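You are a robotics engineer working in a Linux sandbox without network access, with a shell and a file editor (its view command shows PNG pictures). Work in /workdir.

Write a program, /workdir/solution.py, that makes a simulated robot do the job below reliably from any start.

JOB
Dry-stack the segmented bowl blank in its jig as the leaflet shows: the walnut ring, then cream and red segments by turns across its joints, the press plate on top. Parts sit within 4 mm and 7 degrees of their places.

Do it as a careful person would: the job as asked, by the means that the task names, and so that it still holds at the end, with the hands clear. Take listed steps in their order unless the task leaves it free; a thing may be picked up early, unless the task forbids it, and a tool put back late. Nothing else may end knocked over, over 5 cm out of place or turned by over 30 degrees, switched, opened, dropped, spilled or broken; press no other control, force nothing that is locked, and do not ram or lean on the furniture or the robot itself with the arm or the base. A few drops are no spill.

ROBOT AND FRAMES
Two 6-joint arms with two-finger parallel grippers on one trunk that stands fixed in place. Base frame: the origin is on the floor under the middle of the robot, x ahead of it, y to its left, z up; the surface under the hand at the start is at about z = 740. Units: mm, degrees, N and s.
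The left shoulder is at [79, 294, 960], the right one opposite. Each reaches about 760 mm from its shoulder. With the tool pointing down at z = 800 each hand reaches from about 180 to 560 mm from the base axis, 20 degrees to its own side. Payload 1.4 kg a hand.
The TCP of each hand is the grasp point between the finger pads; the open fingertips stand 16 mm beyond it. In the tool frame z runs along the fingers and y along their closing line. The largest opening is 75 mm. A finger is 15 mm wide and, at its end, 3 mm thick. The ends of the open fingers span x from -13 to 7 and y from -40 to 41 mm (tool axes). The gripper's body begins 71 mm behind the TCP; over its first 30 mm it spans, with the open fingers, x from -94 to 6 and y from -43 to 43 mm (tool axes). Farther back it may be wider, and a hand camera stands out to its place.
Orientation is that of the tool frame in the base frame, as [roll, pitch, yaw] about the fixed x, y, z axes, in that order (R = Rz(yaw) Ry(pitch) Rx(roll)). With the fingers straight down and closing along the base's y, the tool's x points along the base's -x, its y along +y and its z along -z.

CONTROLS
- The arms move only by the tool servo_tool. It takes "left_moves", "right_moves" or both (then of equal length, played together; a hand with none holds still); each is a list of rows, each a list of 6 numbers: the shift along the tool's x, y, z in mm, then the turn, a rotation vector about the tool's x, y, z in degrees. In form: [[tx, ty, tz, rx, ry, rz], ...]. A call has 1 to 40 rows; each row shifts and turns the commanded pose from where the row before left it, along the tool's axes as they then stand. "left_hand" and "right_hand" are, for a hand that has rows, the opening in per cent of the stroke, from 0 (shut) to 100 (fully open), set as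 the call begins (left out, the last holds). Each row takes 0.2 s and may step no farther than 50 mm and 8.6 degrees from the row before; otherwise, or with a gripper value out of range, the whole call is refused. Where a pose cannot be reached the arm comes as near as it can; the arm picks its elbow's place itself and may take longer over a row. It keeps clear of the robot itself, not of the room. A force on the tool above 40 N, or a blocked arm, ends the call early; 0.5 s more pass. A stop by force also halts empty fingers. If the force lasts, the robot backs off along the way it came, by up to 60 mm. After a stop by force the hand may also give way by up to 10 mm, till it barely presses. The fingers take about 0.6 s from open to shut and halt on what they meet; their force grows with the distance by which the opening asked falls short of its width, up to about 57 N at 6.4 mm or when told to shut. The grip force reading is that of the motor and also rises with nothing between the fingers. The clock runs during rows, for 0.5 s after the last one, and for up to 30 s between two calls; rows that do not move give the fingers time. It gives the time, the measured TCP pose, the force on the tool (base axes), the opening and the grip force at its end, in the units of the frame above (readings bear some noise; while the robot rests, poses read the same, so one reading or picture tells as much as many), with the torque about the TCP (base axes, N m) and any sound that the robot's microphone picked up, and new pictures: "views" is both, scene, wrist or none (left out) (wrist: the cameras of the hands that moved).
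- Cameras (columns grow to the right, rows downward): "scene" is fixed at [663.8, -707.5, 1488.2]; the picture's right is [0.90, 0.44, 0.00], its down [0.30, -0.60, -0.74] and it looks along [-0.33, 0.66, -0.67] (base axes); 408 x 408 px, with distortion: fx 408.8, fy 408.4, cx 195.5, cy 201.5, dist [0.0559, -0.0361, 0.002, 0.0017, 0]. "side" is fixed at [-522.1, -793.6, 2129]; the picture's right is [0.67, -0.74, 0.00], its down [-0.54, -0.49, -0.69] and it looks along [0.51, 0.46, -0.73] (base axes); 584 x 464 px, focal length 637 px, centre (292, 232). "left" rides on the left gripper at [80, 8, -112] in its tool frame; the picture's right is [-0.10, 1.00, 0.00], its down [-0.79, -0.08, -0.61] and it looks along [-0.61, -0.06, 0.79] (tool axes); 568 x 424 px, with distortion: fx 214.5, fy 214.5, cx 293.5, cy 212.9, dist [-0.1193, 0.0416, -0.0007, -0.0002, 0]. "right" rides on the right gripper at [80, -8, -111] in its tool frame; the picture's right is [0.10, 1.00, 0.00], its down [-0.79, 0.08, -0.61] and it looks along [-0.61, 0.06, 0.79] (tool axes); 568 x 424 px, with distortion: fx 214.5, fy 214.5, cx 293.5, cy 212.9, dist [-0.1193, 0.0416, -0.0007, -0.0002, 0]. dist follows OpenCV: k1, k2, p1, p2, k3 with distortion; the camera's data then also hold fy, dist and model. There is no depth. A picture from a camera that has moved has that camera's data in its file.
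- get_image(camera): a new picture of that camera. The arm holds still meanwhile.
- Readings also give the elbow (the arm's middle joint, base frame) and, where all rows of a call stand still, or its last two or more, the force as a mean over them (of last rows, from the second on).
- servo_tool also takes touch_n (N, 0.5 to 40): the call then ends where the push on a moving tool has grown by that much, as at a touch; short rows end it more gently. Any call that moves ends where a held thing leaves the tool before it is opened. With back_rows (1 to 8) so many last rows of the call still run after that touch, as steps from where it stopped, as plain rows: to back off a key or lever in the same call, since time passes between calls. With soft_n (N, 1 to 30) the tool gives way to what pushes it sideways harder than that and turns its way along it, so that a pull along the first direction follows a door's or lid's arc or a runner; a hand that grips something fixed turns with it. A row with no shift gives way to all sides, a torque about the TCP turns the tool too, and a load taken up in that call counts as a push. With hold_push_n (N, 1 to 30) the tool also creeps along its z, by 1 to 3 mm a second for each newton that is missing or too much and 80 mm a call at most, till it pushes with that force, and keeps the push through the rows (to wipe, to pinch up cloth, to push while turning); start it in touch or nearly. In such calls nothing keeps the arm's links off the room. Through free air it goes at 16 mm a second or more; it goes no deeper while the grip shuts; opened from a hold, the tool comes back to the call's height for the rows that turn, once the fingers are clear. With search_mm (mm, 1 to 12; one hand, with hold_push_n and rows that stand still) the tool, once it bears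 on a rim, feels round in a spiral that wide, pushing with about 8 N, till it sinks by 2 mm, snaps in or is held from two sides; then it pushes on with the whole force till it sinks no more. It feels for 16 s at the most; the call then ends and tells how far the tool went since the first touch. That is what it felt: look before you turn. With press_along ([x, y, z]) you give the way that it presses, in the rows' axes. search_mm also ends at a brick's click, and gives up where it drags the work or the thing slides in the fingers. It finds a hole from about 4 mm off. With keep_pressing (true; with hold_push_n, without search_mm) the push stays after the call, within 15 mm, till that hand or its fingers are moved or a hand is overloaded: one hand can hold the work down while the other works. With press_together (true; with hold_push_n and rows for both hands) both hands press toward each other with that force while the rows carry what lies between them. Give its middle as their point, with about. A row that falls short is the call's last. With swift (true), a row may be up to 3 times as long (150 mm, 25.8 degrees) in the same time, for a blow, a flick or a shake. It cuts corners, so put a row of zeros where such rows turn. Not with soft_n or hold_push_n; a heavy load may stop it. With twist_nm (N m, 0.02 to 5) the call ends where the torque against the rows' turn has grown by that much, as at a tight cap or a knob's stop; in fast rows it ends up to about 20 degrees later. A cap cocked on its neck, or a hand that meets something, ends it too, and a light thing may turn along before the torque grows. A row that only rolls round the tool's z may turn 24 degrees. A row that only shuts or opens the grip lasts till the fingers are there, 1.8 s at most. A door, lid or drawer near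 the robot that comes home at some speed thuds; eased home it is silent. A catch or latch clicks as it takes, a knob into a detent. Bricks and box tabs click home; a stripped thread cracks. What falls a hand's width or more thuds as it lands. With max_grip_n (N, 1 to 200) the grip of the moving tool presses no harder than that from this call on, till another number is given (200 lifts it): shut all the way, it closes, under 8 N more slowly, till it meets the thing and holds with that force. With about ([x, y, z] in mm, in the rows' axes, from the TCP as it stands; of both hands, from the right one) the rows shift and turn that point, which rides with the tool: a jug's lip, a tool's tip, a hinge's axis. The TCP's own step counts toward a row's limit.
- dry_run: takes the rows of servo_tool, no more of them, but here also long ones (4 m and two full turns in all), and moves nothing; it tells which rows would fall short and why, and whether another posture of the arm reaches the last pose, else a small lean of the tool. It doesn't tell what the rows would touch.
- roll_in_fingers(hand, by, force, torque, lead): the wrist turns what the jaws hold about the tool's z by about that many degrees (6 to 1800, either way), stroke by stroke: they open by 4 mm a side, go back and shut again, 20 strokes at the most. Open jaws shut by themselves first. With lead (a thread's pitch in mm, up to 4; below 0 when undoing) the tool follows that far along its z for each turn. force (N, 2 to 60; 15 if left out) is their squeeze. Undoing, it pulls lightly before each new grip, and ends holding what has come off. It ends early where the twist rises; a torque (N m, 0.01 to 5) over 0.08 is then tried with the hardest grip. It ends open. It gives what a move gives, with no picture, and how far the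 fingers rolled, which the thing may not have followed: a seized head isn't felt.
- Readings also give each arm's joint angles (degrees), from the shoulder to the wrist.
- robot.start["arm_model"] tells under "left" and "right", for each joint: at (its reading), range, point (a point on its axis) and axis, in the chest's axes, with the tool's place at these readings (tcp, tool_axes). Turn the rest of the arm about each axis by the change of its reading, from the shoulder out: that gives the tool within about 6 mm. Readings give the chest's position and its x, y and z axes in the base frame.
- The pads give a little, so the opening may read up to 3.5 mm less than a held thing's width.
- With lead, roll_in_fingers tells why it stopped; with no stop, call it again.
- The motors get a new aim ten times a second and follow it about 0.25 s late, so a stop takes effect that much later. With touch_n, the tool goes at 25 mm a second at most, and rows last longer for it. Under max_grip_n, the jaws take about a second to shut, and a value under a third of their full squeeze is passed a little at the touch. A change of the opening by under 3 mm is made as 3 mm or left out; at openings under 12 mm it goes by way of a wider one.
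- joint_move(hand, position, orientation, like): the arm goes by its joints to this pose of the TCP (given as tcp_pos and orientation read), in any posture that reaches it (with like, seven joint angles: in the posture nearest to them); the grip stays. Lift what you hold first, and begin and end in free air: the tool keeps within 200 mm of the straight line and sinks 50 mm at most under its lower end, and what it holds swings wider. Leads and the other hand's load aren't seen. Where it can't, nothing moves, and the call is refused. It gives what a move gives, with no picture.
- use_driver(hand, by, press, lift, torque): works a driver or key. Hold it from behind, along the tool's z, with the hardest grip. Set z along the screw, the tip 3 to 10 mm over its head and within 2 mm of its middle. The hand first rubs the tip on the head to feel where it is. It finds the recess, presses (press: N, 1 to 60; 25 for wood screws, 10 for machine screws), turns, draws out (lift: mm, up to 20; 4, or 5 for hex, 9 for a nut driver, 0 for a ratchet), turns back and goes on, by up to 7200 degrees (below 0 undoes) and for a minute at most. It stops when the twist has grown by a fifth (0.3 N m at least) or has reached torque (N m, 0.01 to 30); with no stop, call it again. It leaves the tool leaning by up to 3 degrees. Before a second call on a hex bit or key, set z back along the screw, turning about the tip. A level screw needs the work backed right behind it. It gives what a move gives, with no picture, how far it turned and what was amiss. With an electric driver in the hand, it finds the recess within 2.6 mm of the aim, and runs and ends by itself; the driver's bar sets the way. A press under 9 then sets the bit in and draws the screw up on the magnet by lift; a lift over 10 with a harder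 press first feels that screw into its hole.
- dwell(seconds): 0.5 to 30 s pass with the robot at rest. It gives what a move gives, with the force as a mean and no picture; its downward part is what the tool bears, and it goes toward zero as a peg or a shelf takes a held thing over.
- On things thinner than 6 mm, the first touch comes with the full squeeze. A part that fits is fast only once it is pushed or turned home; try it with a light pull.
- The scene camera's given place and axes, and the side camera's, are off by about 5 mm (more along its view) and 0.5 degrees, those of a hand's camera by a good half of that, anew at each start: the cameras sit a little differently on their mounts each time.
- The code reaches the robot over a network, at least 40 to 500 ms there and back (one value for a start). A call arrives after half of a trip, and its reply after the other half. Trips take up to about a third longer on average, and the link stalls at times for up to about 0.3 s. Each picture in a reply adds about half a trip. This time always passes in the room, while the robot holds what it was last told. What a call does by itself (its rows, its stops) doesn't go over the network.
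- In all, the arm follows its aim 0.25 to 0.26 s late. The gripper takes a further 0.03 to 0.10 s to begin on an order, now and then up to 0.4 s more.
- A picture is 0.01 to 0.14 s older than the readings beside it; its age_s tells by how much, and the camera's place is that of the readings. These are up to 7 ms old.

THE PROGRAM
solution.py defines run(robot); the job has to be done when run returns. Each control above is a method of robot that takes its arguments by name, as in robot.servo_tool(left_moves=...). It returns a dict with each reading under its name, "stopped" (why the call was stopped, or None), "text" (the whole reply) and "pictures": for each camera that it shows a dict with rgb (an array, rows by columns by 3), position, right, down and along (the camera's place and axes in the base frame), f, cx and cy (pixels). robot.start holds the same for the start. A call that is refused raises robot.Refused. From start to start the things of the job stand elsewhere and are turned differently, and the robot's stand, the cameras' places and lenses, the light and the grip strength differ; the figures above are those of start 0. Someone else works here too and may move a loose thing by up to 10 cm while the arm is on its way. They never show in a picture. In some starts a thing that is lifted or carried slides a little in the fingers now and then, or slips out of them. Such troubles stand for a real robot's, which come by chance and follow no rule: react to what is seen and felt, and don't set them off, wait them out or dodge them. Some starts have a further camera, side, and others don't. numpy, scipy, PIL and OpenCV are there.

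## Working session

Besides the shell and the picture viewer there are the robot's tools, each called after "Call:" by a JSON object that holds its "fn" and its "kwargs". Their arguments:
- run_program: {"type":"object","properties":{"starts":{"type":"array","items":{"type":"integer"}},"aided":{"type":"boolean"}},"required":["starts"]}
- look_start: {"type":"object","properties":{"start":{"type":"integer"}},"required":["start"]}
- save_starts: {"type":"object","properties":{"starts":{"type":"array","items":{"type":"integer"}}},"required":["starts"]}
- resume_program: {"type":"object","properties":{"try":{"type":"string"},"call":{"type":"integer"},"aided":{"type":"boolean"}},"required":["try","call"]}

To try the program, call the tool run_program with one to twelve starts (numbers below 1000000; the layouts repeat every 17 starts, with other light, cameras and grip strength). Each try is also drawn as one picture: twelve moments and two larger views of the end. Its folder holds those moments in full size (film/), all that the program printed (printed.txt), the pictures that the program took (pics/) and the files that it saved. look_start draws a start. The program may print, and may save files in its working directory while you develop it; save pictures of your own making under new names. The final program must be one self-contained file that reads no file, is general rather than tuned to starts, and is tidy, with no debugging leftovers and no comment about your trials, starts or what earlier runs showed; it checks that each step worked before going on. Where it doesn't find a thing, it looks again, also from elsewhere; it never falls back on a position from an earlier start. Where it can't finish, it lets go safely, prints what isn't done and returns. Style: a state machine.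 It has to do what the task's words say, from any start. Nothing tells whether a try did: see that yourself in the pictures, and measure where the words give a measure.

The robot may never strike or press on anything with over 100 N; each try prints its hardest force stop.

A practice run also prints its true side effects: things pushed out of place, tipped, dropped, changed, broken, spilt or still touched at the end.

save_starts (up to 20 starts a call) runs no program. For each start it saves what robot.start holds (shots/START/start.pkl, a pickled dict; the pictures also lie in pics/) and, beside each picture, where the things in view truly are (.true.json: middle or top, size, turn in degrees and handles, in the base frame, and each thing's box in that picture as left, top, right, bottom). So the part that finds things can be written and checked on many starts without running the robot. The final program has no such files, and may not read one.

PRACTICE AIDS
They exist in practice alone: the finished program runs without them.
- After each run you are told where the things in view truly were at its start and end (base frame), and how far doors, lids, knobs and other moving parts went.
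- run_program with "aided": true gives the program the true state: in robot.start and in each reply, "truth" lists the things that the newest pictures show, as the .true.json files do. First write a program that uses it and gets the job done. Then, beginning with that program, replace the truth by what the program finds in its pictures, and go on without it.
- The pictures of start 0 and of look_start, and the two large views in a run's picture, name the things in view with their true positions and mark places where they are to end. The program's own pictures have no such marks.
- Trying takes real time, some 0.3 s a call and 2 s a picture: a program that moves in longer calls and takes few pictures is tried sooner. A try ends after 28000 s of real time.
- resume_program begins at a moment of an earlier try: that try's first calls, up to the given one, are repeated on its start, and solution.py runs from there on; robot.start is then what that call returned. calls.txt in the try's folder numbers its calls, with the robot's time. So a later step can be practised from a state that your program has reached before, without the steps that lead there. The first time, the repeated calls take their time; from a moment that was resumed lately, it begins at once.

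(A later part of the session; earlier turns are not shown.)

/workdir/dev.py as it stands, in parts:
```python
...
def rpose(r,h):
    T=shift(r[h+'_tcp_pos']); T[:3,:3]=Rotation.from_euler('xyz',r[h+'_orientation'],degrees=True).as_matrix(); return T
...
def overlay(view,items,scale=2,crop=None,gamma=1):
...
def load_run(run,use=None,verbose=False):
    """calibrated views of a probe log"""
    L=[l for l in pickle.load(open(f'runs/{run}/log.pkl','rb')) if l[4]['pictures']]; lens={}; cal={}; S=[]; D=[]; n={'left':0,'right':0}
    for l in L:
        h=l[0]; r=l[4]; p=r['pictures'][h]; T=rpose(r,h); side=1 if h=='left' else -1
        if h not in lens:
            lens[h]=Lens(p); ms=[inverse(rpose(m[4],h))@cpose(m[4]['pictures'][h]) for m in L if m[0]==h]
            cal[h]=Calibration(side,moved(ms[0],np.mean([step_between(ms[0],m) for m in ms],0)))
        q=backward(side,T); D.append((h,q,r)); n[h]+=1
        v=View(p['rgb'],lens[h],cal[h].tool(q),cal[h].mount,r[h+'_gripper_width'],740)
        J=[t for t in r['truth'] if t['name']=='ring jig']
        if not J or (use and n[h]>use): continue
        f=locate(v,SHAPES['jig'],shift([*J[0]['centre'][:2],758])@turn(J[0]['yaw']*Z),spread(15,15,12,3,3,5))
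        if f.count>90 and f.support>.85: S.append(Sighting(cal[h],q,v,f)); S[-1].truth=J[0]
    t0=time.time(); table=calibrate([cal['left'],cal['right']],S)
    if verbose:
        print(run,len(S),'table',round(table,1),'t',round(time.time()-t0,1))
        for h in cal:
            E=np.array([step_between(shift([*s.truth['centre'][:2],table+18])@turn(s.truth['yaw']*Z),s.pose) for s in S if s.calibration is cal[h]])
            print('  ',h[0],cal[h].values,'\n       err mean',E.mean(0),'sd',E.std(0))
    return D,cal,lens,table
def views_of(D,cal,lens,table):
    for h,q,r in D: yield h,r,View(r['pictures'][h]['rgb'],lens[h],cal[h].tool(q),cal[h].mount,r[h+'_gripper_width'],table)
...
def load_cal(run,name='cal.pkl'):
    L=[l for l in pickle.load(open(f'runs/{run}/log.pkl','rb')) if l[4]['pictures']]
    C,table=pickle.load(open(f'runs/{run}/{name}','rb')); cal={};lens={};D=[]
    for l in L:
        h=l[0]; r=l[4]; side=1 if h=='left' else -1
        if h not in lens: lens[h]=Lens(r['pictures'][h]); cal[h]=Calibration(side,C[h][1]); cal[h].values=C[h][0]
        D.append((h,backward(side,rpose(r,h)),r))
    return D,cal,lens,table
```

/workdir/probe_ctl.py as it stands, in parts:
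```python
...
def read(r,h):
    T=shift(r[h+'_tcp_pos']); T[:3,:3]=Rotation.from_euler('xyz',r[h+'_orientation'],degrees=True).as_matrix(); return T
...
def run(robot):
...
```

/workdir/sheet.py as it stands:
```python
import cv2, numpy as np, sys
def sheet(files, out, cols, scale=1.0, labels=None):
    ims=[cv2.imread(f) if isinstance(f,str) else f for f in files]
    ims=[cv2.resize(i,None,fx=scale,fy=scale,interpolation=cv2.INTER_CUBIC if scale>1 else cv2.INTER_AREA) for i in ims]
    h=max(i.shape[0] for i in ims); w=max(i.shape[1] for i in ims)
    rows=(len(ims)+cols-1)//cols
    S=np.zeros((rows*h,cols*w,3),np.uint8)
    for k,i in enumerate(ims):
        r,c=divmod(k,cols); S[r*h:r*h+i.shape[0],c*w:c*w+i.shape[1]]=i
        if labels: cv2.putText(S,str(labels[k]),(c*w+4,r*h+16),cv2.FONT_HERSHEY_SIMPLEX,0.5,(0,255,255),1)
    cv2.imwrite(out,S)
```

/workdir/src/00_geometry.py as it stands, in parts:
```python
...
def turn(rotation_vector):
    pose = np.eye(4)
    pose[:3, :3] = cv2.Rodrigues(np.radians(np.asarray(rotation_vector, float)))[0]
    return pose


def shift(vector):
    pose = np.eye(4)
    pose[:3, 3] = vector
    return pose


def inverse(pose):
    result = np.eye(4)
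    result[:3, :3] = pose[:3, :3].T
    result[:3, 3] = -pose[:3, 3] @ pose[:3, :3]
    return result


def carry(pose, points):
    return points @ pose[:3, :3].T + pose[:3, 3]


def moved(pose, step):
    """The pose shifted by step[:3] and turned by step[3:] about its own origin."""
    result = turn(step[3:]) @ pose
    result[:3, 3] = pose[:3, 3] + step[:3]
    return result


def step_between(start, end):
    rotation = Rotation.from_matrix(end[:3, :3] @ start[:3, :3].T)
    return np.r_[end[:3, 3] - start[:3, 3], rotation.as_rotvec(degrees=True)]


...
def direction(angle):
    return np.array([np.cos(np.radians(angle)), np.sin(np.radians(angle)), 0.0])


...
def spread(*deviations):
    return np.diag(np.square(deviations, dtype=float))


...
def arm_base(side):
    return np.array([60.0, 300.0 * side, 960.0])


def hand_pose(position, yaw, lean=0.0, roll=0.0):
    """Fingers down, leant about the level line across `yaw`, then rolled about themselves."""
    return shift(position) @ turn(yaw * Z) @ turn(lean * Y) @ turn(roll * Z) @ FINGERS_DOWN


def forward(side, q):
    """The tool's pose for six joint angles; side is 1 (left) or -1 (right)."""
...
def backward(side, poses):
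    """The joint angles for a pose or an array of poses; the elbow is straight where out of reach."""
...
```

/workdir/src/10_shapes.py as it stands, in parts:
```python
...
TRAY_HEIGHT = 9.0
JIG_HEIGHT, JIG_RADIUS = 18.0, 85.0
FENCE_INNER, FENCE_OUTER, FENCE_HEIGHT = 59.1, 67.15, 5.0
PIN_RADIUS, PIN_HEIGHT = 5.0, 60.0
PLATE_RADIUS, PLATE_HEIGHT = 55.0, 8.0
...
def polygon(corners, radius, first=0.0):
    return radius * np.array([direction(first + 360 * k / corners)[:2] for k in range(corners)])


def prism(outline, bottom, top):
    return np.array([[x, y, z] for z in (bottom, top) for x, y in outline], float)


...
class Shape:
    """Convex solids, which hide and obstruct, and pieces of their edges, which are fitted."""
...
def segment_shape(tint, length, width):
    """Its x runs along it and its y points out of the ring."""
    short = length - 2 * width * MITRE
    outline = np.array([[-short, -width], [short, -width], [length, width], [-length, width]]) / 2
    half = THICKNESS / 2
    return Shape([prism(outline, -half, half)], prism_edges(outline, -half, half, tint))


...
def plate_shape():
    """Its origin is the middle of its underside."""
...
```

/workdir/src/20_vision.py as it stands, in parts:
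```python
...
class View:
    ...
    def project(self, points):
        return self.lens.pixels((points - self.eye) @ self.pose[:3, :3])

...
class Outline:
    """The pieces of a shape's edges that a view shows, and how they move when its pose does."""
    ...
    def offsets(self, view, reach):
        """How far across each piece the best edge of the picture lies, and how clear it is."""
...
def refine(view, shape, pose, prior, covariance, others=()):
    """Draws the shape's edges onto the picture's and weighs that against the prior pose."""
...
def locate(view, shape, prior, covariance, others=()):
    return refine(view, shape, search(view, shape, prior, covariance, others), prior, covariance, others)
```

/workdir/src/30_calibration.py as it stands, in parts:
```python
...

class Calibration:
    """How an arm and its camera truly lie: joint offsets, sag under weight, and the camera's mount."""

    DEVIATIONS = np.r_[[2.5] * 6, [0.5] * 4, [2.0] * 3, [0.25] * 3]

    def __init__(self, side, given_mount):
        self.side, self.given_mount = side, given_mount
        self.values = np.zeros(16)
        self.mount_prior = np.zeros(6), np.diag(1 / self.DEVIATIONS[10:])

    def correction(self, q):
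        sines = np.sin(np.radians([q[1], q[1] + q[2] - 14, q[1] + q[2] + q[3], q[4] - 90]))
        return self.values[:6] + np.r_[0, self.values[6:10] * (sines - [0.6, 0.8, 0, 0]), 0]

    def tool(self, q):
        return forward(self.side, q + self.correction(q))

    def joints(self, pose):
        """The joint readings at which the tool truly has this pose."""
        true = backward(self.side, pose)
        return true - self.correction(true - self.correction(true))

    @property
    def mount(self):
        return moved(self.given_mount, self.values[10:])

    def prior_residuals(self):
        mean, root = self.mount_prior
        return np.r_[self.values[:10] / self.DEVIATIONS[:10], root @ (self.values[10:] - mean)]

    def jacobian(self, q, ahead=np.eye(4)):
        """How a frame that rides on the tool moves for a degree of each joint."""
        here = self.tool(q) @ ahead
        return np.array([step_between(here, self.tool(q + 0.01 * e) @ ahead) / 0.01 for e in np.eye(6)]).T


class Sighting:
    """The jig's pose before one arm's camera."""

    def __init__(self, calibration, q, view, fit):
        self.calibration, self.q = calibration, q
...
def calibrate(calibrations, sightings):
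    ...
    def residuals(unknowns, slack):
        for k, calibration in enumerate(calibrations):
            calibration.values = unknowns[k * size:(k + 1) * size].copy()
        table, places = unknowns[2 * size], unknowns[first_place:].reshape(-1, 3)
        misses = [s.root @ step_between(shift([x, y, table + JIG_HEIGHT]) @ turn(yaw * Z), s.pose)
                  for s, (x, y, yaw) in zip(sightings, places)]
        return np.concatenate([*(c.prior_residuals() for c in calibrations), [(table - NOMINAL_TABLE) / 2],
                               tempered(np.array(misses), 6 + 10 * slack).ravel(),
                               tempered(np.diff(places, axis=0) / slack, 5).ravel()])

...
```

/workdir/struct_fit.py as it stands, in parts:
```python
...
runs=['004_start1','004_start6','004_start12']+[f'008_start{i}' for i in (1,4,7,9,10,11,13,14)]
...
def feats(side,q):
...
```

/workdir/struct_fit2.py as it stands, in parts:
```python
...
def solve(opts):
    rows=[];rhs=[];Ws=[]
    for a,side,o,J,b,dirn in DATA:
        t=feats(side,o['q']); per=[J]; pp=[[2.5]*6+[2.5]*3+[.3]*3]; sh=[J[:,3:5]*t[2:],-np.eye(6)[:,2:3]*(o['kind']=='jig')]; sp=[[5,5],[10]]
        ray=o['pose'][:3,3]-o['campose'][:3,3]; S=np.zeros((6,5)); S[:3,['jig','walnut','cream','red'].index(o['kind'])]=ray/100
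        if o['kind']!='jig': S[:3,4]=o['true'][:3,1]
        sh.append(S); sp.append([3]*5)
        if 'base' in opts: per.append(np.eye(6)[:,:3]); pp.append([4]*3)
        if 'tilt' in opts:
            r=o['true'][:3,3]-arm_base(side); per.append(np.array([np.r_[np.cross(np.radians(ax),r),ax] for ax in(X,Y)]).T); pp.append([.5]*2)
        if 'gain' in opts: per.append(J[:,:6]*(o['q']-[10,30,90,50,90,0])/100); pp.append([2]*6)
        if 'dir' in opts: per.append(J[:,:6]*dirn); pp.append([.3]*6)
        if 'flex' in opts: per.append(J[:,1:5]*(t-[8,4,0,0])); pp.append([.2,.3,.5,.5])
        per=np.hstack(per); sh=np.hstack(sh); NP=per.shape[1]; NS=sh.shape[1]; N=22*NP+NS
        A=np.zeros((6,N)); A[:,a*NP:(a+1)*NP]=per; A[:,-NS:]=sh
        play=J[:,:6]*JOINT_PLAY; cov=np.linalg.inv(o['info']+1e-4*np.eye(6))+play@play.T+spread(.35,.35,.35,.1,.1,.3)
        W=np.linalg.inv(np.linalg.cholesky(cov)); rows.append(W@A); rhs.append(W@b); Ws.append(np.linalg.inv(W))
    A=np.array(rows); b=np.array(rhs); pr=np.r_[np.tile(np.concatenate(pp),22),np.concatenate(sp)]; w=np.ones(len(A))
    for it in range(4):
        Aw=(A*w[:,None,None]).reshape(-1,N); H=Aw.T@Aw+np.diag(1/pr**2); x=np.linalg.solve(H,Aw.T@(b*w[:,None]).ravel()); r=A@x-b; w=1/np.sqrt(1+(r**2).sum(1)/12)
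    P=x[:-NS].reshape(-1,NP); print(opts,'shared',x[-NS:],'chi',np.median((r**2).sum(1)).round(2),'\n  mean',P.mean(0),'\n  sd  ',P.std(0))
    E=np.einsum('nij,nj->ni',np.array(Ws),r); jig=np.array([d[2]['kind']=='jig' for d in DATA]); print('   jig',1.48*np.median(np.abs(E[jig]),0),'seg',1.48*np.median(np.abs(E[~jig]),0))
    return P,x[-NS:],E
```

```bash
cd /workdir && python - <<'E'
s=open('struct_fit2.py').read()
s=s.replace("        if 'gain' in opts:","""        e=direction(-side*o['q'][0]); tt=np.cross(Z,e); z3=np.zeros(3)
        if 'rad' in opts: per.append(np.array([np.r_[e,z3],np.r_[tt,z3],np.r_[Z,z3]]).T); pp.append([10,10,4])
        if 'wide' in opts: per.append(np.eye(6)[:,:3]); pp.append([10,10,4])
        if 'link' in opts:
            Rw=(turn(-side*o['q'][0]*Z)@turn((sum(o['q'][1:4])-180)*Y))[:3,:3]; per.append(np.vstack([Rw,np.zeros((3,3))])); pp.append([10,10,4])
        if 'stilt' in opts:
            r=o['true'][:3,3]-arm_base(side); sh.append(np.array([np.r_[np.cross(np.radians(ax),r),ax] for ax in(X*side,Y)]).T); sp.append([2,2])
            sh.append(J[:,1:3]*t[:2]); sp.append([1,1])
        if 'sdir' in opts: sh.append(J[:,:6]*dirn); sp.append([.3]*6)
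        if 'gain' in opts:""")
open('struct_fit2.py','w').write(s)
E
cat > /tmp/a.py <<'E'
import sys; sys.path.insert(0,'/workdir')
from struct_fit2 import *
for o in(['wide','tilt','sdir'],['rad','tilt','sdir'],['link','tilt','sdir'],['wide','stilt','sdir'],['rad','stilt','sdir'],['link','stilt','sdir'],['wide','rad','tilt','stilt','sdir']):
    P,S,E=solve(o)
    print('  corr j3,j4',np.corrcoef(P.T)[3,12:],np.corrcoef(np.c_[P[:,4]*np.tile([1,-1],11),P].T)[0,13:])
E
OMP_NUM_THREADS=2 python /tmp/a.py
```

```text
['wide', 'tilt', 'sdir'] shared [ 0.36 -0.69  7.48  0.03  0.14  0.77  0.01 -0.01 -0.15 -0.05 -0.01 -0.02 -0.06 -0.06] chi 2.26 
  mean [-0.09  0.76  0.16  0.21 -0.17  0.56 -0.18  0.67 -0.54 -0.02 -0.02 -0.   -0.06 -0.67  1.84 -0.46 -0.19] 
  sd   [0.38 0.28 0.45 2.19 1.34 2.41 1.98 1.09 2.7  0.16 0.17 0.05 0.25 0.3  9.1  2.23 2.15]
   jig [0.45 0.5  0.4  0.16 0.13 0.33] seg [0.83 1.26 1.55 0.58 0.74 0.48]
  corr j3,j4 [-0.1   0.38  0.98 -0.2  -0.62] [-0.47 -0.01  0.25 -0.64 -0.11]
['rad', 'tilt', 'sdir'] shared [ 0.42 -0.75  7.54  0.01  0.15  0.69 -0.13 -0.07 -0.16 -0.06 -0.02 -0.04 -0.05 -0.06] chi 3.09 
  mean [-0.16  1.15 -0.17  0.28 -0.08  0.5  -0.55  0.57 -0.32 -0.04  0.02  0.   -0.03 -0.87  0.13 -0.27 -0.25] 
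  sd   [0.46 0.96 0.51 2.14 1.4  2.37 1.77 1.24 3.16 0.16 0.18 0.05 0.35 1.   6.94 4.21 3.45]
   jig [0.58 0.79 0.44 0.18 0.18 0.34] seg [1.02 1.54 1.79 0.63 0.79 0.48]
  corr j3,j4 [-0.24 -0.72  0.93 -0.74 -0.63] [-0.62 -0.43  0.39 -0.34  0.01]
['link', 'tilt', 'sdir'] shared [ 0.37 -0.96  7.51  0.    0.14  0.7  -0.13 -0.05 -0.16 -0.05 -0.03 -0.04 -0.05 -0.06] chi 3.41 
  mean [-0.16  1.21 -0.14  0.2  -0.12  0.5  -0.66  0.59  0.08 -0.04  0.03 -0.   -0.02 -0.89 -0.03 -0.22  0.59] 
  sd   [0.47 1.36 0.67 2.06 1.39 2.38 1.77 1.27 1.31 0.17 0.22 0.05 0.29 1.02 4.81 4.32 2.83]
   jig [0.67 0.82 0.69 0.19 0.17 0.34] seg [1.05 1.47 1.78 0.62 0.8  0.48]
  corr j3,j4 [-0.22 -0.72  0.92 -0.82 -0.32] [-0.53 -0.43  0.39 -0.46 -0.33]
['wide', 'stilt', 'sdir'] shared [ 0.36 -0.93  7.45  0.05  0.12  0.78  0.   -0.01  0.06 -0.77  0.03  0.01 -0.15 -0.06 -0.01 -0.03 -0.06 -0.06] chi 2.37 
  mean [-0.08  0.42  0.26  0.22 -0.16  0.57 -0.37  0.68 -0.19 -0.02  0.01 -0.    2.14 -0.51 -0.62] 
  sd   [0.38 0.28 0.46 2.17 1.33 2.44 2.09 1.15 2.78 0.17 0.18 0.05 8.9  2.48 2.03]
   jig [0.43 0.5  0.42 0.18 0.15 0.33] seg [0.81 1.22 1.59 0.57 0.78 0.49]
  corr j3,j4 [ 0.97 -0.23 -0.63] [ 0.3  -0.69 -0.15]
['rad', 'stilt', 'sdir'] shared [ 0.42 -1.06  7.53  0.    0.12  0.72 -0.1  -0.06  0.04 -1.01 -0.    0.03 -0.16 -0.07 -0.02 -0.03 -0.05 -0.06] chi 3.66 
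  mean [-0.14  1.27 -0.25  0.25 -0.2   0.53 -0.58  0.68 -0.02 -0.01  0.04 -0.    0.21 -1.58 -0.16] 
  sd   [0.53 0.4  0.51 2.08 1.32 2.45 1.79 1.2  3.72 0.16 0.16 0.05 7.12 5.07 3.27]
   jig [0.64 0.91 0.44 0.18 0.16 0.35] seg [1.1  1.89 1.7  0.58 0.75 0.48]
  corr j3,j4 [ 0.92 -0.84 -0.33] [ 0.32 -0.45  0.34]
['link', 'stilt', 'sdir'] shared [ 0.35 -1.18  7.53 -0.02  0.1   0.74 -0.1  -0.04  0.09 -1.02 -0.    0.03 -0.16 -0.05 -0.03 -0.04 -0.05 -0.06] chi 3.93 
  mean [-0.12  1.31 -0.24  0.18 -0.23  0.56 -0.68  0.64  0.22 -0.02  0.04  0.    0.2  -1.41  0.47] 
  sd   [0.57 0.72 0.71 2.13 1.32 2.46 1.66 1.24 1.28 0.17 0.17 0.05 5.27 5.21 2.84]
   jig [0.67 0.96 0.68 0.18 0.17 0.35] seg [1.14 1.91 1.77 0.59 0.76 0.49]
  corr j3,j4 [ 0.92 -0.89 -0.16] [ 0.31 -0.49 -0.26]
['wide', 'rad', 'tilt', 'stilt', 'sdir'] shared [ 0.34 -0.87  7.49  0.01  0.12  0.74 -0.04 -0.02  0.19 -0.61  0.01  0.04 -0.15 -0.06 -0.01 -0.03 -0.07 -0.06] chi 2.14 
  mean [-0.12  0.75 -0.22  0.2  -0.16  0.53 -0.53  0.65 -0.23 -0.03  0.02 -0.   -0.05 -0.   -2.73  0.21  0.1   3.14 -0.2   0.1 ] 
  sd   [0.38 0.3  0.39 2.17 1.35 2.4  1.92 1.1  2.53 0.15 0.15 0.05 0.21 0.29 1.96 1.53 1.13 8.78 2.78 1.13]
   jig [0.41 0.48 0.38 0.14 0.13 0.32] seg [0.82 1.19 1.57 0.56 0.75 0.48]
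  corr j3,j4 [-0.11  0.29  0.36 -0.19 -0.69  0.98 -0.17 -0.69] [-0.41 -0.   -0.2   0.16 -0.25  0.31 -0.48 -0.25]
```

```bash
cd /workdir && cat > /tmp/a.py <<'E'
import sys; sys.path.insert(0,'/workdir')
from struct_fit2 import *
P,S,E=solve(['tilt','wide','sdir'])
pickle.dump((runs,P,S),open('struct.pkl','wb'))
def errs(ref,start=False,jig=False):
    out=[];rot=[]
    for i,p in enumerate(P):
        side=1-2*(i%2); T=hand_pose([ref[0],ref[1]*side,ref[2]],0)
        st=runs[i//2].split('start')[1]
        if start: T=rpose(pickle.load(open(f'shots/{st}/start.pkl','rb')),['left','right'][i%2])
        q=backward(side,T); dq=p[:6].copy(); dq[3:5]+=S[:2]*feats(side,q)[2:]
        B=shift(arm_base(side)+p[14:17])@turn([p[12],p[13],0])@shift(-arm_base(side))
        out.append(step_between(T,B@forward(side,q+dq))*[1,side,1,side,1,side])
    return np.array(out)
for ref in([400,300,800],[400,150,800],[400,0,800],[300,300,800],[300,150,900],[400,100,900],[400,200,950]):
    e=errs(ref); print(ref,e.mean(0),e.std(0))
e=errs([0,0,0],True); print('start',e.mean(0),e.std(0))
E
OMP_NUM_THREADS=2 python /tmp/a.py
```

```text
['tilt', 'wide', 'sdir'] shared [ 0.36 -0.69  7.48  0.03  0.14  0.77  0.01 -0.01 -0.15 -0.05 -0.01 -0.02 -0.06 -0.06] chi 2.26 
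  mean [-0.09  0.76  0.16  0.21 -0.17  0.56 -0.18  0.67 -0.54 -0.02 -0.02 -0.   -0.06 -0.67  1.84 -0.46 -0.19] 
  sd   [0.38 0.28 0.45 2.19 1.34 2.41 1.98 1.09 2.7  0.16 0.17 0.05 0.25 0.3  9.1  2.23 2.15]
   jig [0.45 0.5  0.4  0.16 0.13 0.33] seg [0.83 1.26 1.55 0.58 0.74 0.48]
[400, 300, 800] [-0.11  0.59 -0.49  0.    0.41  0.65] [0.86 0.78 1.31 1.29 2.26 2.28]
[400, 150, 800] [ 0.28  2.09 -1.32  0.42  0.39  0.65] [0.64 3.35 1.23 1.56 2.02 2.28]
[400, 0, 800] [ 1.11  3.08 -2.88  0.73  0.26  0.65] [1.85 5.51 1.27 1.81 1.75 2.28]
[300, 300, 800] [-0.2   0.43 -0.28  0.    0.41  0.65] [1.05 0.85 1.33 1.29 2.26 2.28]
[300, 150, 900] [ 0.52  1.41 -1.39  0.55  0.35  0.65] [1.29 4.59 1.17 1.66 1.92 2.28]
[400, 100, 900] [ 0.71  1.51 -1.84  0.54  0.35  0.65] [1.08 4.38 1.15 1.66 1.93 2.28]
[400, 200, 950] [ 0.56  0.63 -1.05  0.29  0.41  0.65] [0.58 2.62 1.14 1.46 2.11 2.28]
start [ 0.41 -0.31 -1.38  0.09  0.35  0.65] [2.1  4.88 1.47 1.67 1.99 2.28]
```

```bash
cd /workdir
python - <<'E'
s=open('src/30_calibration.py').read()
a=s.index('class Calibration:'); b=s.index('    def jacobian')
s=s[:a]+'''class Calibration:
    """How an arm and its camera truly lie.

    The values are the joints' offsets (6), the error of the TCP at a middle
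    pose (3), the tilt of the arm's base (2) and the error of the camera's mount (6).
    """

    TYPICAL = np.r_[0, 0.75, 0.15, np.zeros(7), -0.65, np.zeros(6)]
    DEVIATIONS = np.array([0.5, 0.4, 0.6, 2.5, 2.5, 2.5, 2, 2, 2, 0.3, 0.3, 2.5, 2.5, 2.5, 0.25, 0.25, 0.15])

    def __init__(self, side, given_mount):
        self.side, self.given_mount = side, given_mount
        self.middle = hand_pose([400, 300 * side, 820], 0)
        self.middle_joints = backward(side, self.middle)
        self.mount_prior = np.zeros(6), np.diag(1 / self.DEVIATIONS[11:])
        self.adopt(self.TYPICAL)

    def adopt(self, values):
        self.values = values.copy()
        self.mount = moved(self.given_mount, values[11:])
        self.base = turn([*values[9:11], 0])
        self.base[:3, 3] = self.middle[:3, 3] + values[6:9] - self.tool(self.middle_joints)[:3, 3]

    def correction(self, q):
        """The joints' offsets, and the sag of the wrist under the gripper's weight."""
        sag = np.zeros_like(q)
        sag[..., 3] = 0.5 * np.sin(np.radians(q[..., 1:4].sum(-1)))
        sag[..., 4] = 0.38 * np.cos(np.radians(q[..., 4]))
        return self.values[:6] + sag

    def tool(self, q):
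        return self.base @ forward(self.side, q + self.correction(q))

    def joints(self, poses):
        """The joint readings at which the tool truly has these poses."""
        true = backward(self.side, inverse(self.base) @ poses)
        return true - self.correction(true - self.correction(true))

    def prior_residuals(self):
        mean, root = self.mount_prior
        return np.r_[((self.values - self.TYPICAL) / self.DEVIATIONS)[:11], root @ (self.values[11:] - mean)]

'''+s[b:]
s=s.replace("calibration.values = unknowns[k * size:(k + 1) * size].copy()","calibration.adopt(unknowns[k * size:(k + 1) * size])")
open('src/30_calibration.py','w').write(s)
s=open('src/10_shapes.py').read()
s=s.replace("JIG_HEIGHT, JIG_RADIUS = 18.0, 85.0","JIG_HEIGHT, JIG_RADIUS = 25.5, 85.0").replace("PIN_RADIUS, PIN_HEIGHT = 5.0, 60.0","PIN_RADIUS, PIN_HEIGHT = 5.0, 52.5")
open('src/10_shapes.py','w').write(s)
s=open('dev.py').read()
s=s.replace(",758])",",765.5])").replace("table+18","table+JIG_HEIGHT").replace("cal[h].values=C[h][0]","cal[h].adopt(C[h][0])").replace("spread(15,15,12,3,3,5)","spread(15,15,8,3,3,5)")
open('dev.py','w').write(s)
E
cat > /tmp/a.py <<'E'
import sys; sys.path.insert(0,'/workdir')
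from dev import *
from multiprocessing import Pool
cv2.setNumThreads(1)
def job(run):
    D,cal,lens,table=load_run(run,verbose=run.startswith('008'))
    pickle.dump(({h:(c.values,c.given_mount) for h,c in cal.items()},table),open(f'runs/{run}/cal.pkl','wb'))
    E={'left':[],'right':[]}
    for o in pickle.load(open(f'runs/{run}/obs.pkl','rb')):
        c=cal[o['h']]
        if o['kind']!='jig' and o['support']>.85: E[o['h']].append(step_between(o['true'],c.tool(o['q'])@c.mount@o['cam']))
    print(run,'table',round(table,1),'seg err',*[(np.median(e,0),np.std(e,0)[:3]) for e in E.values()])
with Pool(2) as p: p.map(job,['004_start1','004_start6','004_start12']+[f'008_start{i}' for i in (1,4,7,9,10,11,13,14)])
E
OMP_NUM_THREADS=1 python /tmp/a.py | grep -v '^   [lr]' | sed 's/array//g'
```

```text
004_start1 table 739.8 seg err (([ 0.72,  0.68,  0.04, -0.17, -0.01,  0.09]), ([1.11, 1.99, 1.41])) (([ 0.42, -0.47,  0.26, -0.35, -0.04,  0.16]), ([1.05, 2.57, 1.68]))
004_start6 table 739.4 seg err (([-0.01,  0.91,  0.71, -0.06,  0.11,  0.43]), ([1.47, 2.28, 1.6 ])) (([-0.15,  0.07,  0.45, -0.38,  0.23,  0.24]), ([2.07, 2.56, 2.51]))
008_start11 17 table 739.3 t 2.9
       err mean [-0.15 -0.2  -0.05  0.    0.04 -0.35] sd [0.57 0.75 0.48 0.09 0.11 0.21]
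       err mean [ 0.1  -0.45  0.02 -0.    0.   -0.57] sd [0.89 0.67 0.71 0.09 0.16 0.44]
008_start11 table 739.3 seg err (([ 1.11,  0.04,  0.92,  0.03, -0.38, -0.55]), ([1.63, 1.41, 1.63])) (([-1.47, -0.96,  1.07,  0.09, -0.57, -0.16]), ([2.44, 2.1 , 2.68]))
008_start13 14 table 739.4 t 2.6
       err mean [-0.79 -1.69  0.06 -0.02  0.02 -0.68] sd [1.15 1.18 0.68 0.16 0.2  0.27]
       err mean [-1.1  -1.84  0.2  -0.05  0.03 -0.04] sd [0.54 1.3  0.32 0.1  0.1  1.31]
008_start13 table 739.4 seg err (([ 0.21, -0.86,  0.38,  0.13, -0.28, -0.43]), ([0.94, 0.98, 1.35])) (([-1.13,  1.37,  1.36, -0.04, -1.  , -0.17]), ([2.02, 1.72, 2.73]))
004_start12 table 739.4 seg err (([-0.05,  0.73,  0.47,  0.08, -0.19,  0.24]), ([1.44, 2.08, 1.41])) (([ 0.24,  0.26, -0.13,  0.3 ,  0.31,  0.29]), ([1.62, 1.87, 1.31]))
008_start1 16 table 739.8 t 3.0
       err mean [-0.44 -0.08 -0.06  0.01 -0.03  0.47] sd [0.75 0.75 0.39 0.09 0.09 0.15]
       err mean [-0.62 -0.85  0.13 -0.03  0.02  0.23] sd [1.23 1.34 0.34 0.09 0.1  0.2 ]
008_start1 table 739.8 seg err (([ 0.14, -0.31,  0.71,  0.11, -0.69,  0.07]), ([1.26, 1.61, 1.83])) (([-0.83, -1.51,  1.18,  0.04, -0.16, -0.18]), ([1.63, 1.77, 2.66]))
008_start4 16 table 740.7 t 2.5
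       err mean [-0.53  0.84 -0.   -0.05 -0.01  0.24] sd [0.46 0.7  0.58 0.22 0.17 0.39]
       err mean [-0.47  0.38  0.05  0.    0.04  0.44] sd [1.   0.85 0.62 0.12 0.13 0.27]
008_start4 table 740.7 seg err (([ 0.01,  0.65,  2.13, -0.05, -0.51,  0.13]), ([1.27, 1.45, 1.44])) (([-0.87,  0.43,  1.69,  0.15, -0.25, -0.03]), ([1.34, 1.05, 2.34]))
008_start7 16 table 739.9 t 2.8
       err mean [-0.61 -0.38  0.03  0.02  0.04 -0.8 ] sd [0.45 0.69 0.5  0.16 0.18 0.3 ]
       err mean [-0.37 -0.84  0.38 -0.03 -0.09 -0.78] sd [0.63 1.15 1.03 0.12 0.24 0.3 ]
008_start7 table 739.9 seg err (([ 0.42,  0.22,  1.91,  0.54, -0.62, -0.65]), ([2.73, 2.33, 2.52])) (([-1.44, -0.4 ,  1.56, -0.06, -0.27, -0.01]), ([1.16, 1.63, 1.66]))
008_start9 16 table 740.3 t 2.9
       err mean [ 0.14 -0.03  0.03  0.06  0.03  0.64] sd [0.61 0.47 0.53 0.21 0.19 0.17]
       err mean [-0.36 -0.13  0.02  0.05  0.01  0.17] sd [0.71 0.81 0.4  0.12 0.16 0.27]
008_start9 table 740.3 seg err (([-0.46, -1.06,  1.36,  0.53, -0.46,  0.25]), ([1.21, 1.59, 1.66])) (([-1.11, -0.56,  4.12,  0.07, -0.52, -0.25]), ([1.67, 2.36, 3.35]))
008_start10 16 table 739.5 t 2.7
       err mean [-0.3  -0.8  -0.14 -0.04  0.02 -0.06] sd [0.71 0.99 0.74 0.14 0.1  0.19]
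       err mean [-0.42 -0.28 -0.01  0.02 -0.01 -0.32] sd [0.8  0.6  0.63 0.07 0.15 0.22]
008_start10 table 739.5 seg err (([-0.39,  0.39,  1.36,  0.03, -0.6 , -0.19]), ([1.25, 1.32, 1.74])) (([-1.94, -0.35,  2.04,  0.22, -0.65, -0.29]), ([1.56, 1.53, 2.62]))
008_start14 17 table 740.5 t 3.2
       err mean [-0.85 -0.84 -0.3  -0.03 -0.05 -0.39] sd [0.87 0.67 0.86 0.16 0.22 0.23]
       err mean [-0.44  0.61 -0.44  0.04 -0.02 -0.55] sd [1.41 3.03 1.32 0.24 0.1  0.32]
008_start14 table 740.5 seg err (([-0.49, -0.09,  2.77,  0.16, -0.29, -0.56]), ([1.73, 1.49, 2.19])) (([-1.82, -0.29,  2.29,  0.22, -0.6 , -0.4 ]), ([1.77, 1.91, 2.17]))
```

```bash
cd /workdir && cat > /tmp/a.py <<'E'
import sys; sys.path.insert(0,'/workdir')
from dev import *
# rectify plate views at the tray's height
ims=[];lab=[]
for run in('008_start11','008_start1','008_start13'):
    D,cal,lens,table=load_cal(run)
    V=[v for h,r,v in views_of(D,cal,lens,table) if h=='left']
    for v in V[-2:]+[V[8]]:
        g=v.ground; m=v.workplace&(g[...,0]>440)&(g[...,1]>380)&(g[...,1]<620)&(v.features[...,2]<-1.2)
        im=(np.exp(v.image)-12).clip(0,255).astype(np.uint8)[...,::-1]
        ims.append(cv2.resize(im[60:280,190:440],None,fx=2,fy=2,interpolation=cv2.INTER_CUBIC)); lab.append(str(v.eye.round()))
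sheet(ims,'v/a.png',3,1,lab)
E
python /tmp/a.py
```

```text
(no output)
```

View /workdir/v/a.png

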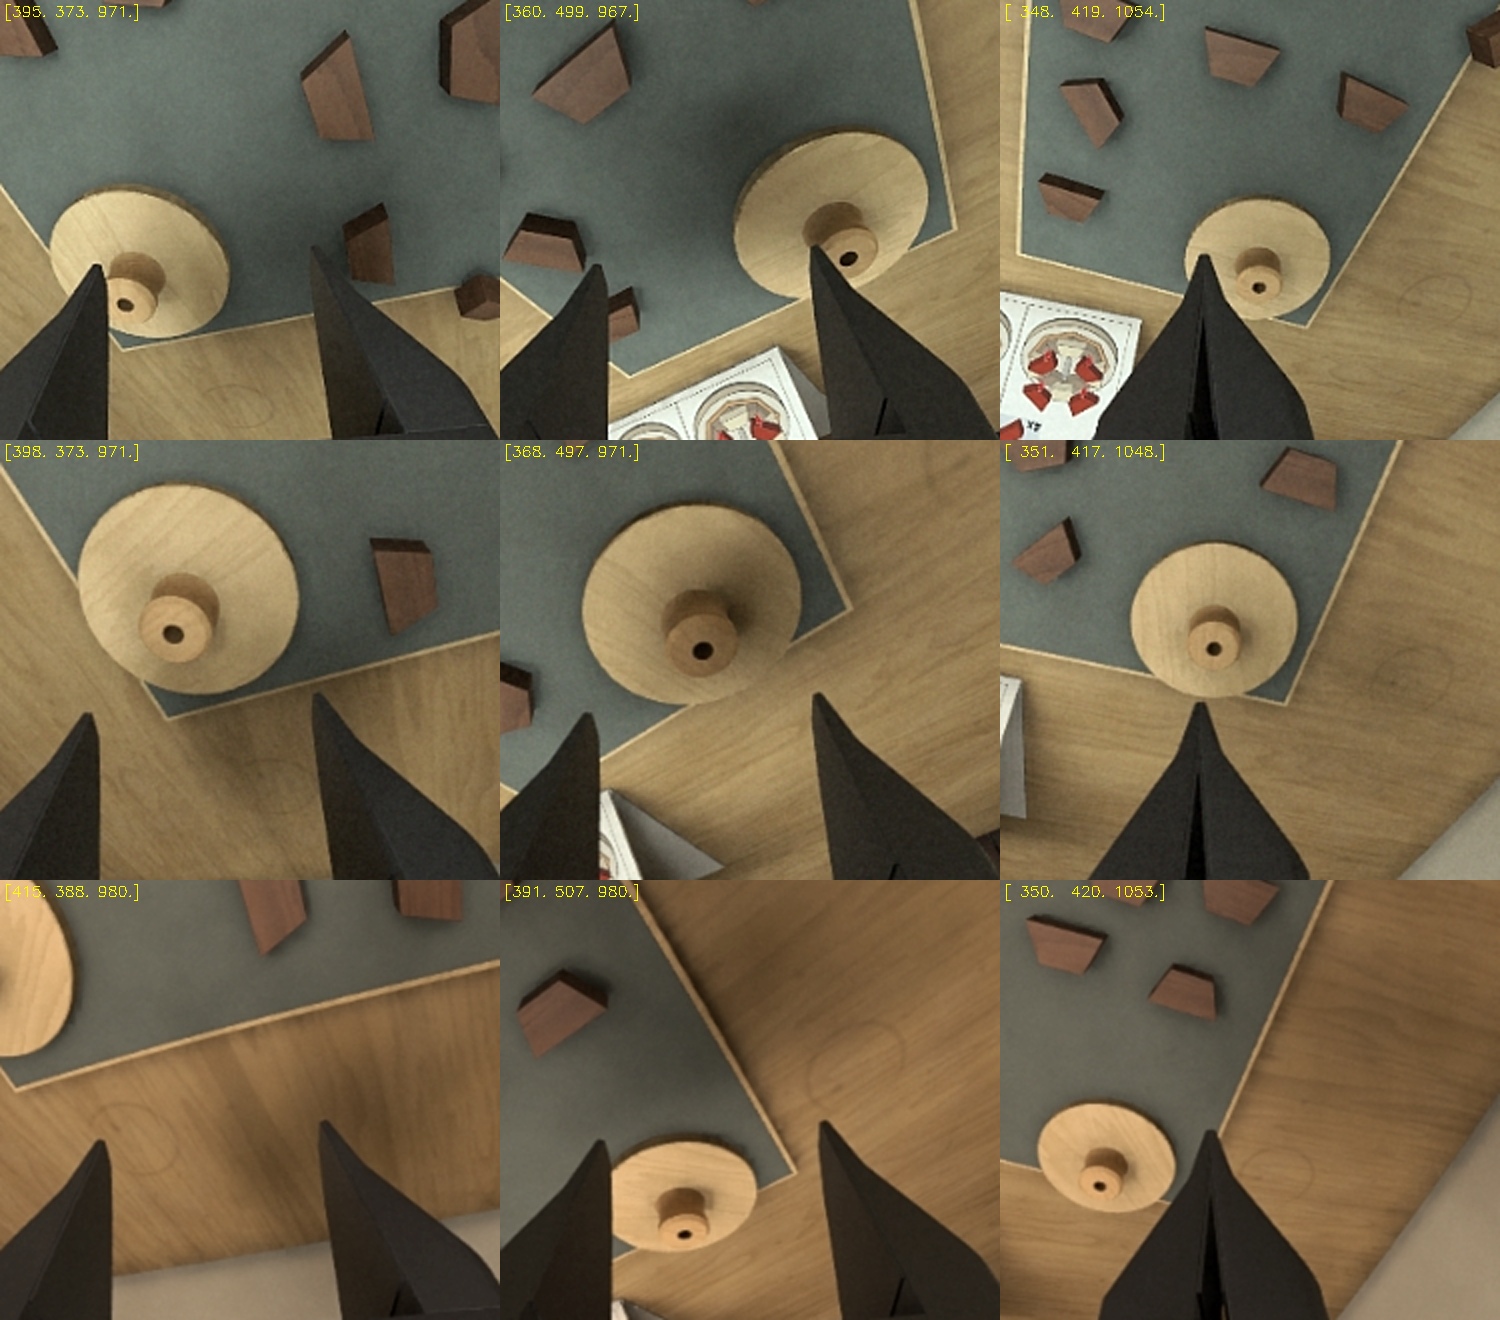

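```bash
cd /workdir && cat > dims.py <<'E'
import sys; sys.path.insert(0,'/workdir')
import dev; from dev import *
def fit_dims(make,d,items,cov,iters=6,pri=3.):
    """items: [view, pose, prior]; make(d)->Shape with the same pieces"""
    d=np.array(d,float); st=np.linalg.inv(cov)
    for it in range(iters):
        sh=make(d); H=np.eye(len(d))/pri**2; g=np.zeros(len(d)); sup=[]; alt=[make(d+.01*e) for e in np.eye(len(d))]
        for item in items:
            v,pose,prior=item[:3]; oth=item[3] if len(item)>3 else ()
            f=refine(v,sh,pose,prior,cov,oth); item[1]=f.pose; sup.append(f.support); O=Outline(v,sh,f.pose,oth)
            if O.count<10: continue
            off,cl=O.offsets(v,3. if it<iters-3 else 1.5); A=np.einsum('ni,nik->nk',O.across,O.motion)
            allp=v.project(carry(f.pose,sh.points)); idx=[np.argmin(np.linalg.norm(allp-p,axis=1)) for p in O.pixels]
            B=np.array([((v.project(carry(f.pose,a.points[idx]))-O.pixels)*O.across).sum(1)/.01 for a in alt]).T
            w=cl/O.noise**2/(1+(off/(1.5 if it<iters-3 else .6))**2); K=np.linalg.inv(A.T@(A*w[:,None])+st); AB=A.T@(B*w[:,None])
            H+=B.T@(B*w[:,None])-AB.T@K@AB; g+=B.T@(w*off)-AB.T@K@(A.T@(w*off)+st@step_between(f.pose,prior))
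        d=d+np.linalg.solve(H,g)
    print(d,np.sqrt(np.diag(np.linalg.inv(H))),len(items),np.median(sup)); return d
E
cat > /tmp/a.py <<'E'
import sys; sys.path.insert(0,'/workdir')
from dims import *
def plate(d):
    dev.PLATE_RADIUS,dev.PLATE_HEIGHT,dev.KNOB_RADIUS,dev.KNOB_TOP,dev.BORE_RADIUS=d; return dev.plate_shape()
d=[55,8,17,34,5.5]; items=[]; segs={'walnut':[],'cream':[],'red':[]}
for i in(1,4,7,9,10,11,13,14):
    run=f'008_start{i}'; D,cal,lens,table=load_cal(run); A=list(views_of(D,cal,lens,table))
    V=[v for h,r,v in A if h=='left']; sh=plate(d)
    best=max((locate(V[8],sh,shift([x,y,749]),spread(15,15,.5,.3,.3,.1)) for x in range(380,600,40) for y in range(380,580,40)),key=lambda f:f.support*min(f.count,50))
    print(i,best.pose[:3,3],best.support,best.count)
    for v in V[5:]:
        f=locate(v,sh,best.pose,spread(3,3,.5,.3,.3,.1))
        if f.count>50: items.append([v,f.pose,best.pose])
    for o in pickle.load(open(f'runs/{run}/obs.pkl','rb')):
        v=A[o['k']][2]
        if o['kind']!='jig' and o['support']>.85 and np.linalg.norm(o['cam'][:3,3])<290: segs[o['kind']].append([v,v.pose@o['cam'],o['true']])
d=fit_dims(plate,d,items,spread(3,3,.7,.3,.3,.1),10)
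sheet([overlay(i[0],[(plate(d),i[1])],2,(i[0].project(i[1][:3,3]),70)) for i in items[:15]],'v/a.png',5)
for k,d0 in(('walnut',[47,24,18]),('cream',[53.8,26,18]),('red',[53.8,26,18])):
    def seg(d): dev.THICKNESS=d[2]; return dev.segment_shape(k,d[0],d[1])
    fit_dims(seg,np.array(d0)+.1,segs[k],spread(2,2,1,.4,.4,1))
E
OMP_NUM_THREADS=2 python /tmp/a.py
```

```text
1 [487.02 448.89 749.15] 0.3449838026827746 69
4 [494.62 422.93 749.14] 0.39189288728011984 67
7 [623.76 376.51 749.11] 0.42243853559910055 62
9 [579.43 375.51 749.09] 0.6121279418070906 61
10 [519.97 358.11 749.09] 0.33447125498703956 70
11 [541.24 504.8  749.18] 0.5013530526376446 58
13 [596.06 369.75 749.04] 0.51038937759784 71
14 [492.71 421.61 749.  ] 0.41097738022987174 72
[62.15  1.96 19.39 30.46  4.21] [0.08 0.23 0.03 0.14 0.04] 44 0.8670472114490453
[47.32 23.83 17.46] [0.04 0.03 0.05] 98 0.9785914514147738
[54.27 26.22 17.47] [0.07 0.05 0.09] 34 0.9544392740797429
[54.14 26.1  16.88] [0.1  0.07 0.13] 19 0.9990532313468368
```

```bash
cd /workdir && sed -i 's/d=\[55,8,17,34,5.5\]/d=[62,6,19.5,31,5.5]/' /tmp/a.py && sed -i '/^for k,d0/,$d' /tmp/a.py && OMP_NUM_THREADS=2 python /tmp/a.py
```

```text
1 [488.36 455.54 748.5 ] 0.7973628056602854 69
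4 [496.46 429.4  748.72] 0.8379423553345284 67
7 [504.08 502.71 748.48] 0.8293697300601612 68
9 [411.7  499.72 747.22] 0.8983935242166241 71
10 [523.92 363.47 748.67] 0.9150517938402088 71
11 [545.06 500.87 748.82] 0.9021173702232947 58
13 [601.49 374.54 748.93] 0.6697570005712872 66
14 [495.92 415.27 748.51] 0.864645168472034 72
[62.76  0.89 19.58 30.16  4.86] [0.07 0.2  0.03 0.12 0.04] 36 0.8711773531633102
```

View /workdir/v/a.png

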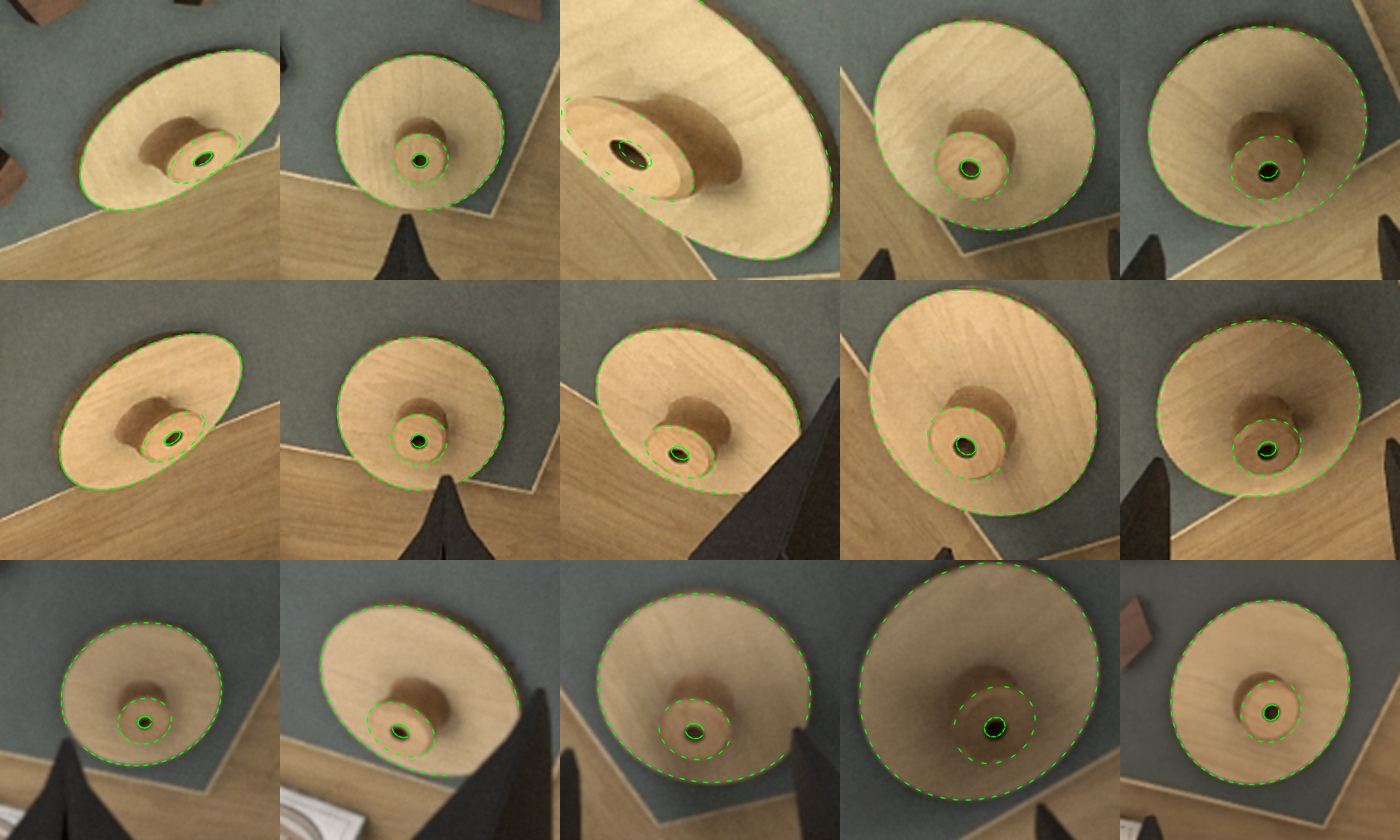

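```bash
cd /workdir && cat > /tmp/a.py <<'E'
import sys; sys.path.insert(0,'/workdir')
from dims import *
def plate(d):
    R,H,kr,kt,br,bt,fr=d
    pieces=(rim(R,H,Z,'plate',100,64)+rim(kr,kt,Z,'plain',100,16)+rim(br,bt,Z,'plain',100,10,facing=-1)+rim(fr,H,-Z,'plain',100,16))
    return Shape([prism(polygon(24,R),0,H),prism(polygon(24,kr),H,kt)],pieces)
d=[61,7,19,34,5,36,19]; items=[]; G=[]
C={1:(488,455),4:(496,429),7:(504,502),9:(411,499),10:(524,363),11:(545,501),13:(601,374),14:(496,415)}
for i in C:
    run=f'008_start{i}'; D,cal,lens,table=load_cal(run); V=[v for h,r,v in views_of(D,cal,lens,table) if h=='left']; sh=plate(d); G.append([])
    P=locate(V[8],sh,shift([*C[i],749]),spread(5,5,.5,.3,.3,.1)).pose
    for v in V[5:]:
        f=locate(v,sh,P,spread(3,3,.5,.3,.3,.1))
        if f.count>50: items.append([v,f.pose,P]); G[-1].append(items[-1])
for it in range(12):
    d=fit_dims(plate,d,items,spread(.8,.8,.7,.3,.3,.1),3)
    for g in G:
        P=shift([*np.mean([locate(i[0],plate(d),i[1],spread(2,2,.7,.3,.3,.1)).pose[:2,3] for i in g],0),749])
        for i in g: i[2]=P
sheet([overlay(i[0],[(plate(d),i[1])],2,(i[0].project(i[1][:3,3]),70)) for i in items[:10]],'v/a.png',5)
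E
OMP_NUM_THREADS=2 python /tmp/a.py
```

```text
[60.57  9.56 18.79 36.87  5.01 39.83 18.51] [0.04 0.17 0.02 0.17 0.02 0.17 0.03] 44 0.9579276904171428
[60.36 10.6  18.72 37.9   4.99 40.87 18.44] [0.04 0.17 0.02 0.17 0.02 0.17 0.03] 44 0.958170267767195
[60.23 11.13 18.68 38.37  4.98 41.34 18.4 ] [0.04 0.17 0.02 0.17 0.02 0.17 0.03] 44 0.9582689811635285
[60.13 11.52 18.65 38.72  4.97 41.68 18.37] [0.04 0.17 0.02 0.17 0.02 0.17 0.03] 44 0.9579593685689662
[60.06 11.8  18.63 38.97  4.96 41.93 18.34] [0.04 0.17 0.02 0.17 0.02 0.17 0.03] 44 0.9572325142355728
[60.01 12.01 18.61 39.16  4.96 42.11 18.33] [0.04 0.17 0.02 0.17 0.02 0.17 0.03] 44 0.9573073553495055
[59.97 12.17 18.59 39.3   4.95 42.25 18.32] [0.04 0.17 0.02 0.17 0.02 0.17 0.03] 44 0.9572809732809688
[59.94 12.28 18.59 39.4   4.95 42.35 18.31] [0.04 0.17 0.02 0.17 0.02 0.17 0.03] 44 0.9569699498448578
[59.92 12.37 18.58 39.48  4.95 42.43 18.3 ] [0.04 0.17 0.02 0.17 0.02 0.17 0.03] 44 0.9564560217636016
[59.9  12.43 18.58 39.53  4.95 42.48 18.3 ] [0.04 0.17 0.02 0.17 0.02 0.17 0.03] 44 0.9568676408505716
[59.89 12.47 18.57 39.57  4.95 42.52 18.29] [0.04 0.17 0.02 0.17 0.02 0.17 0.03] 44 0.9569143242187543
[59.88 12.51 18.57 39.6   4.95 42.55 18.29] [0.04 0.17 0.02 0.17 0.02 0.17 0.03] 44 0.956751513656076
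```

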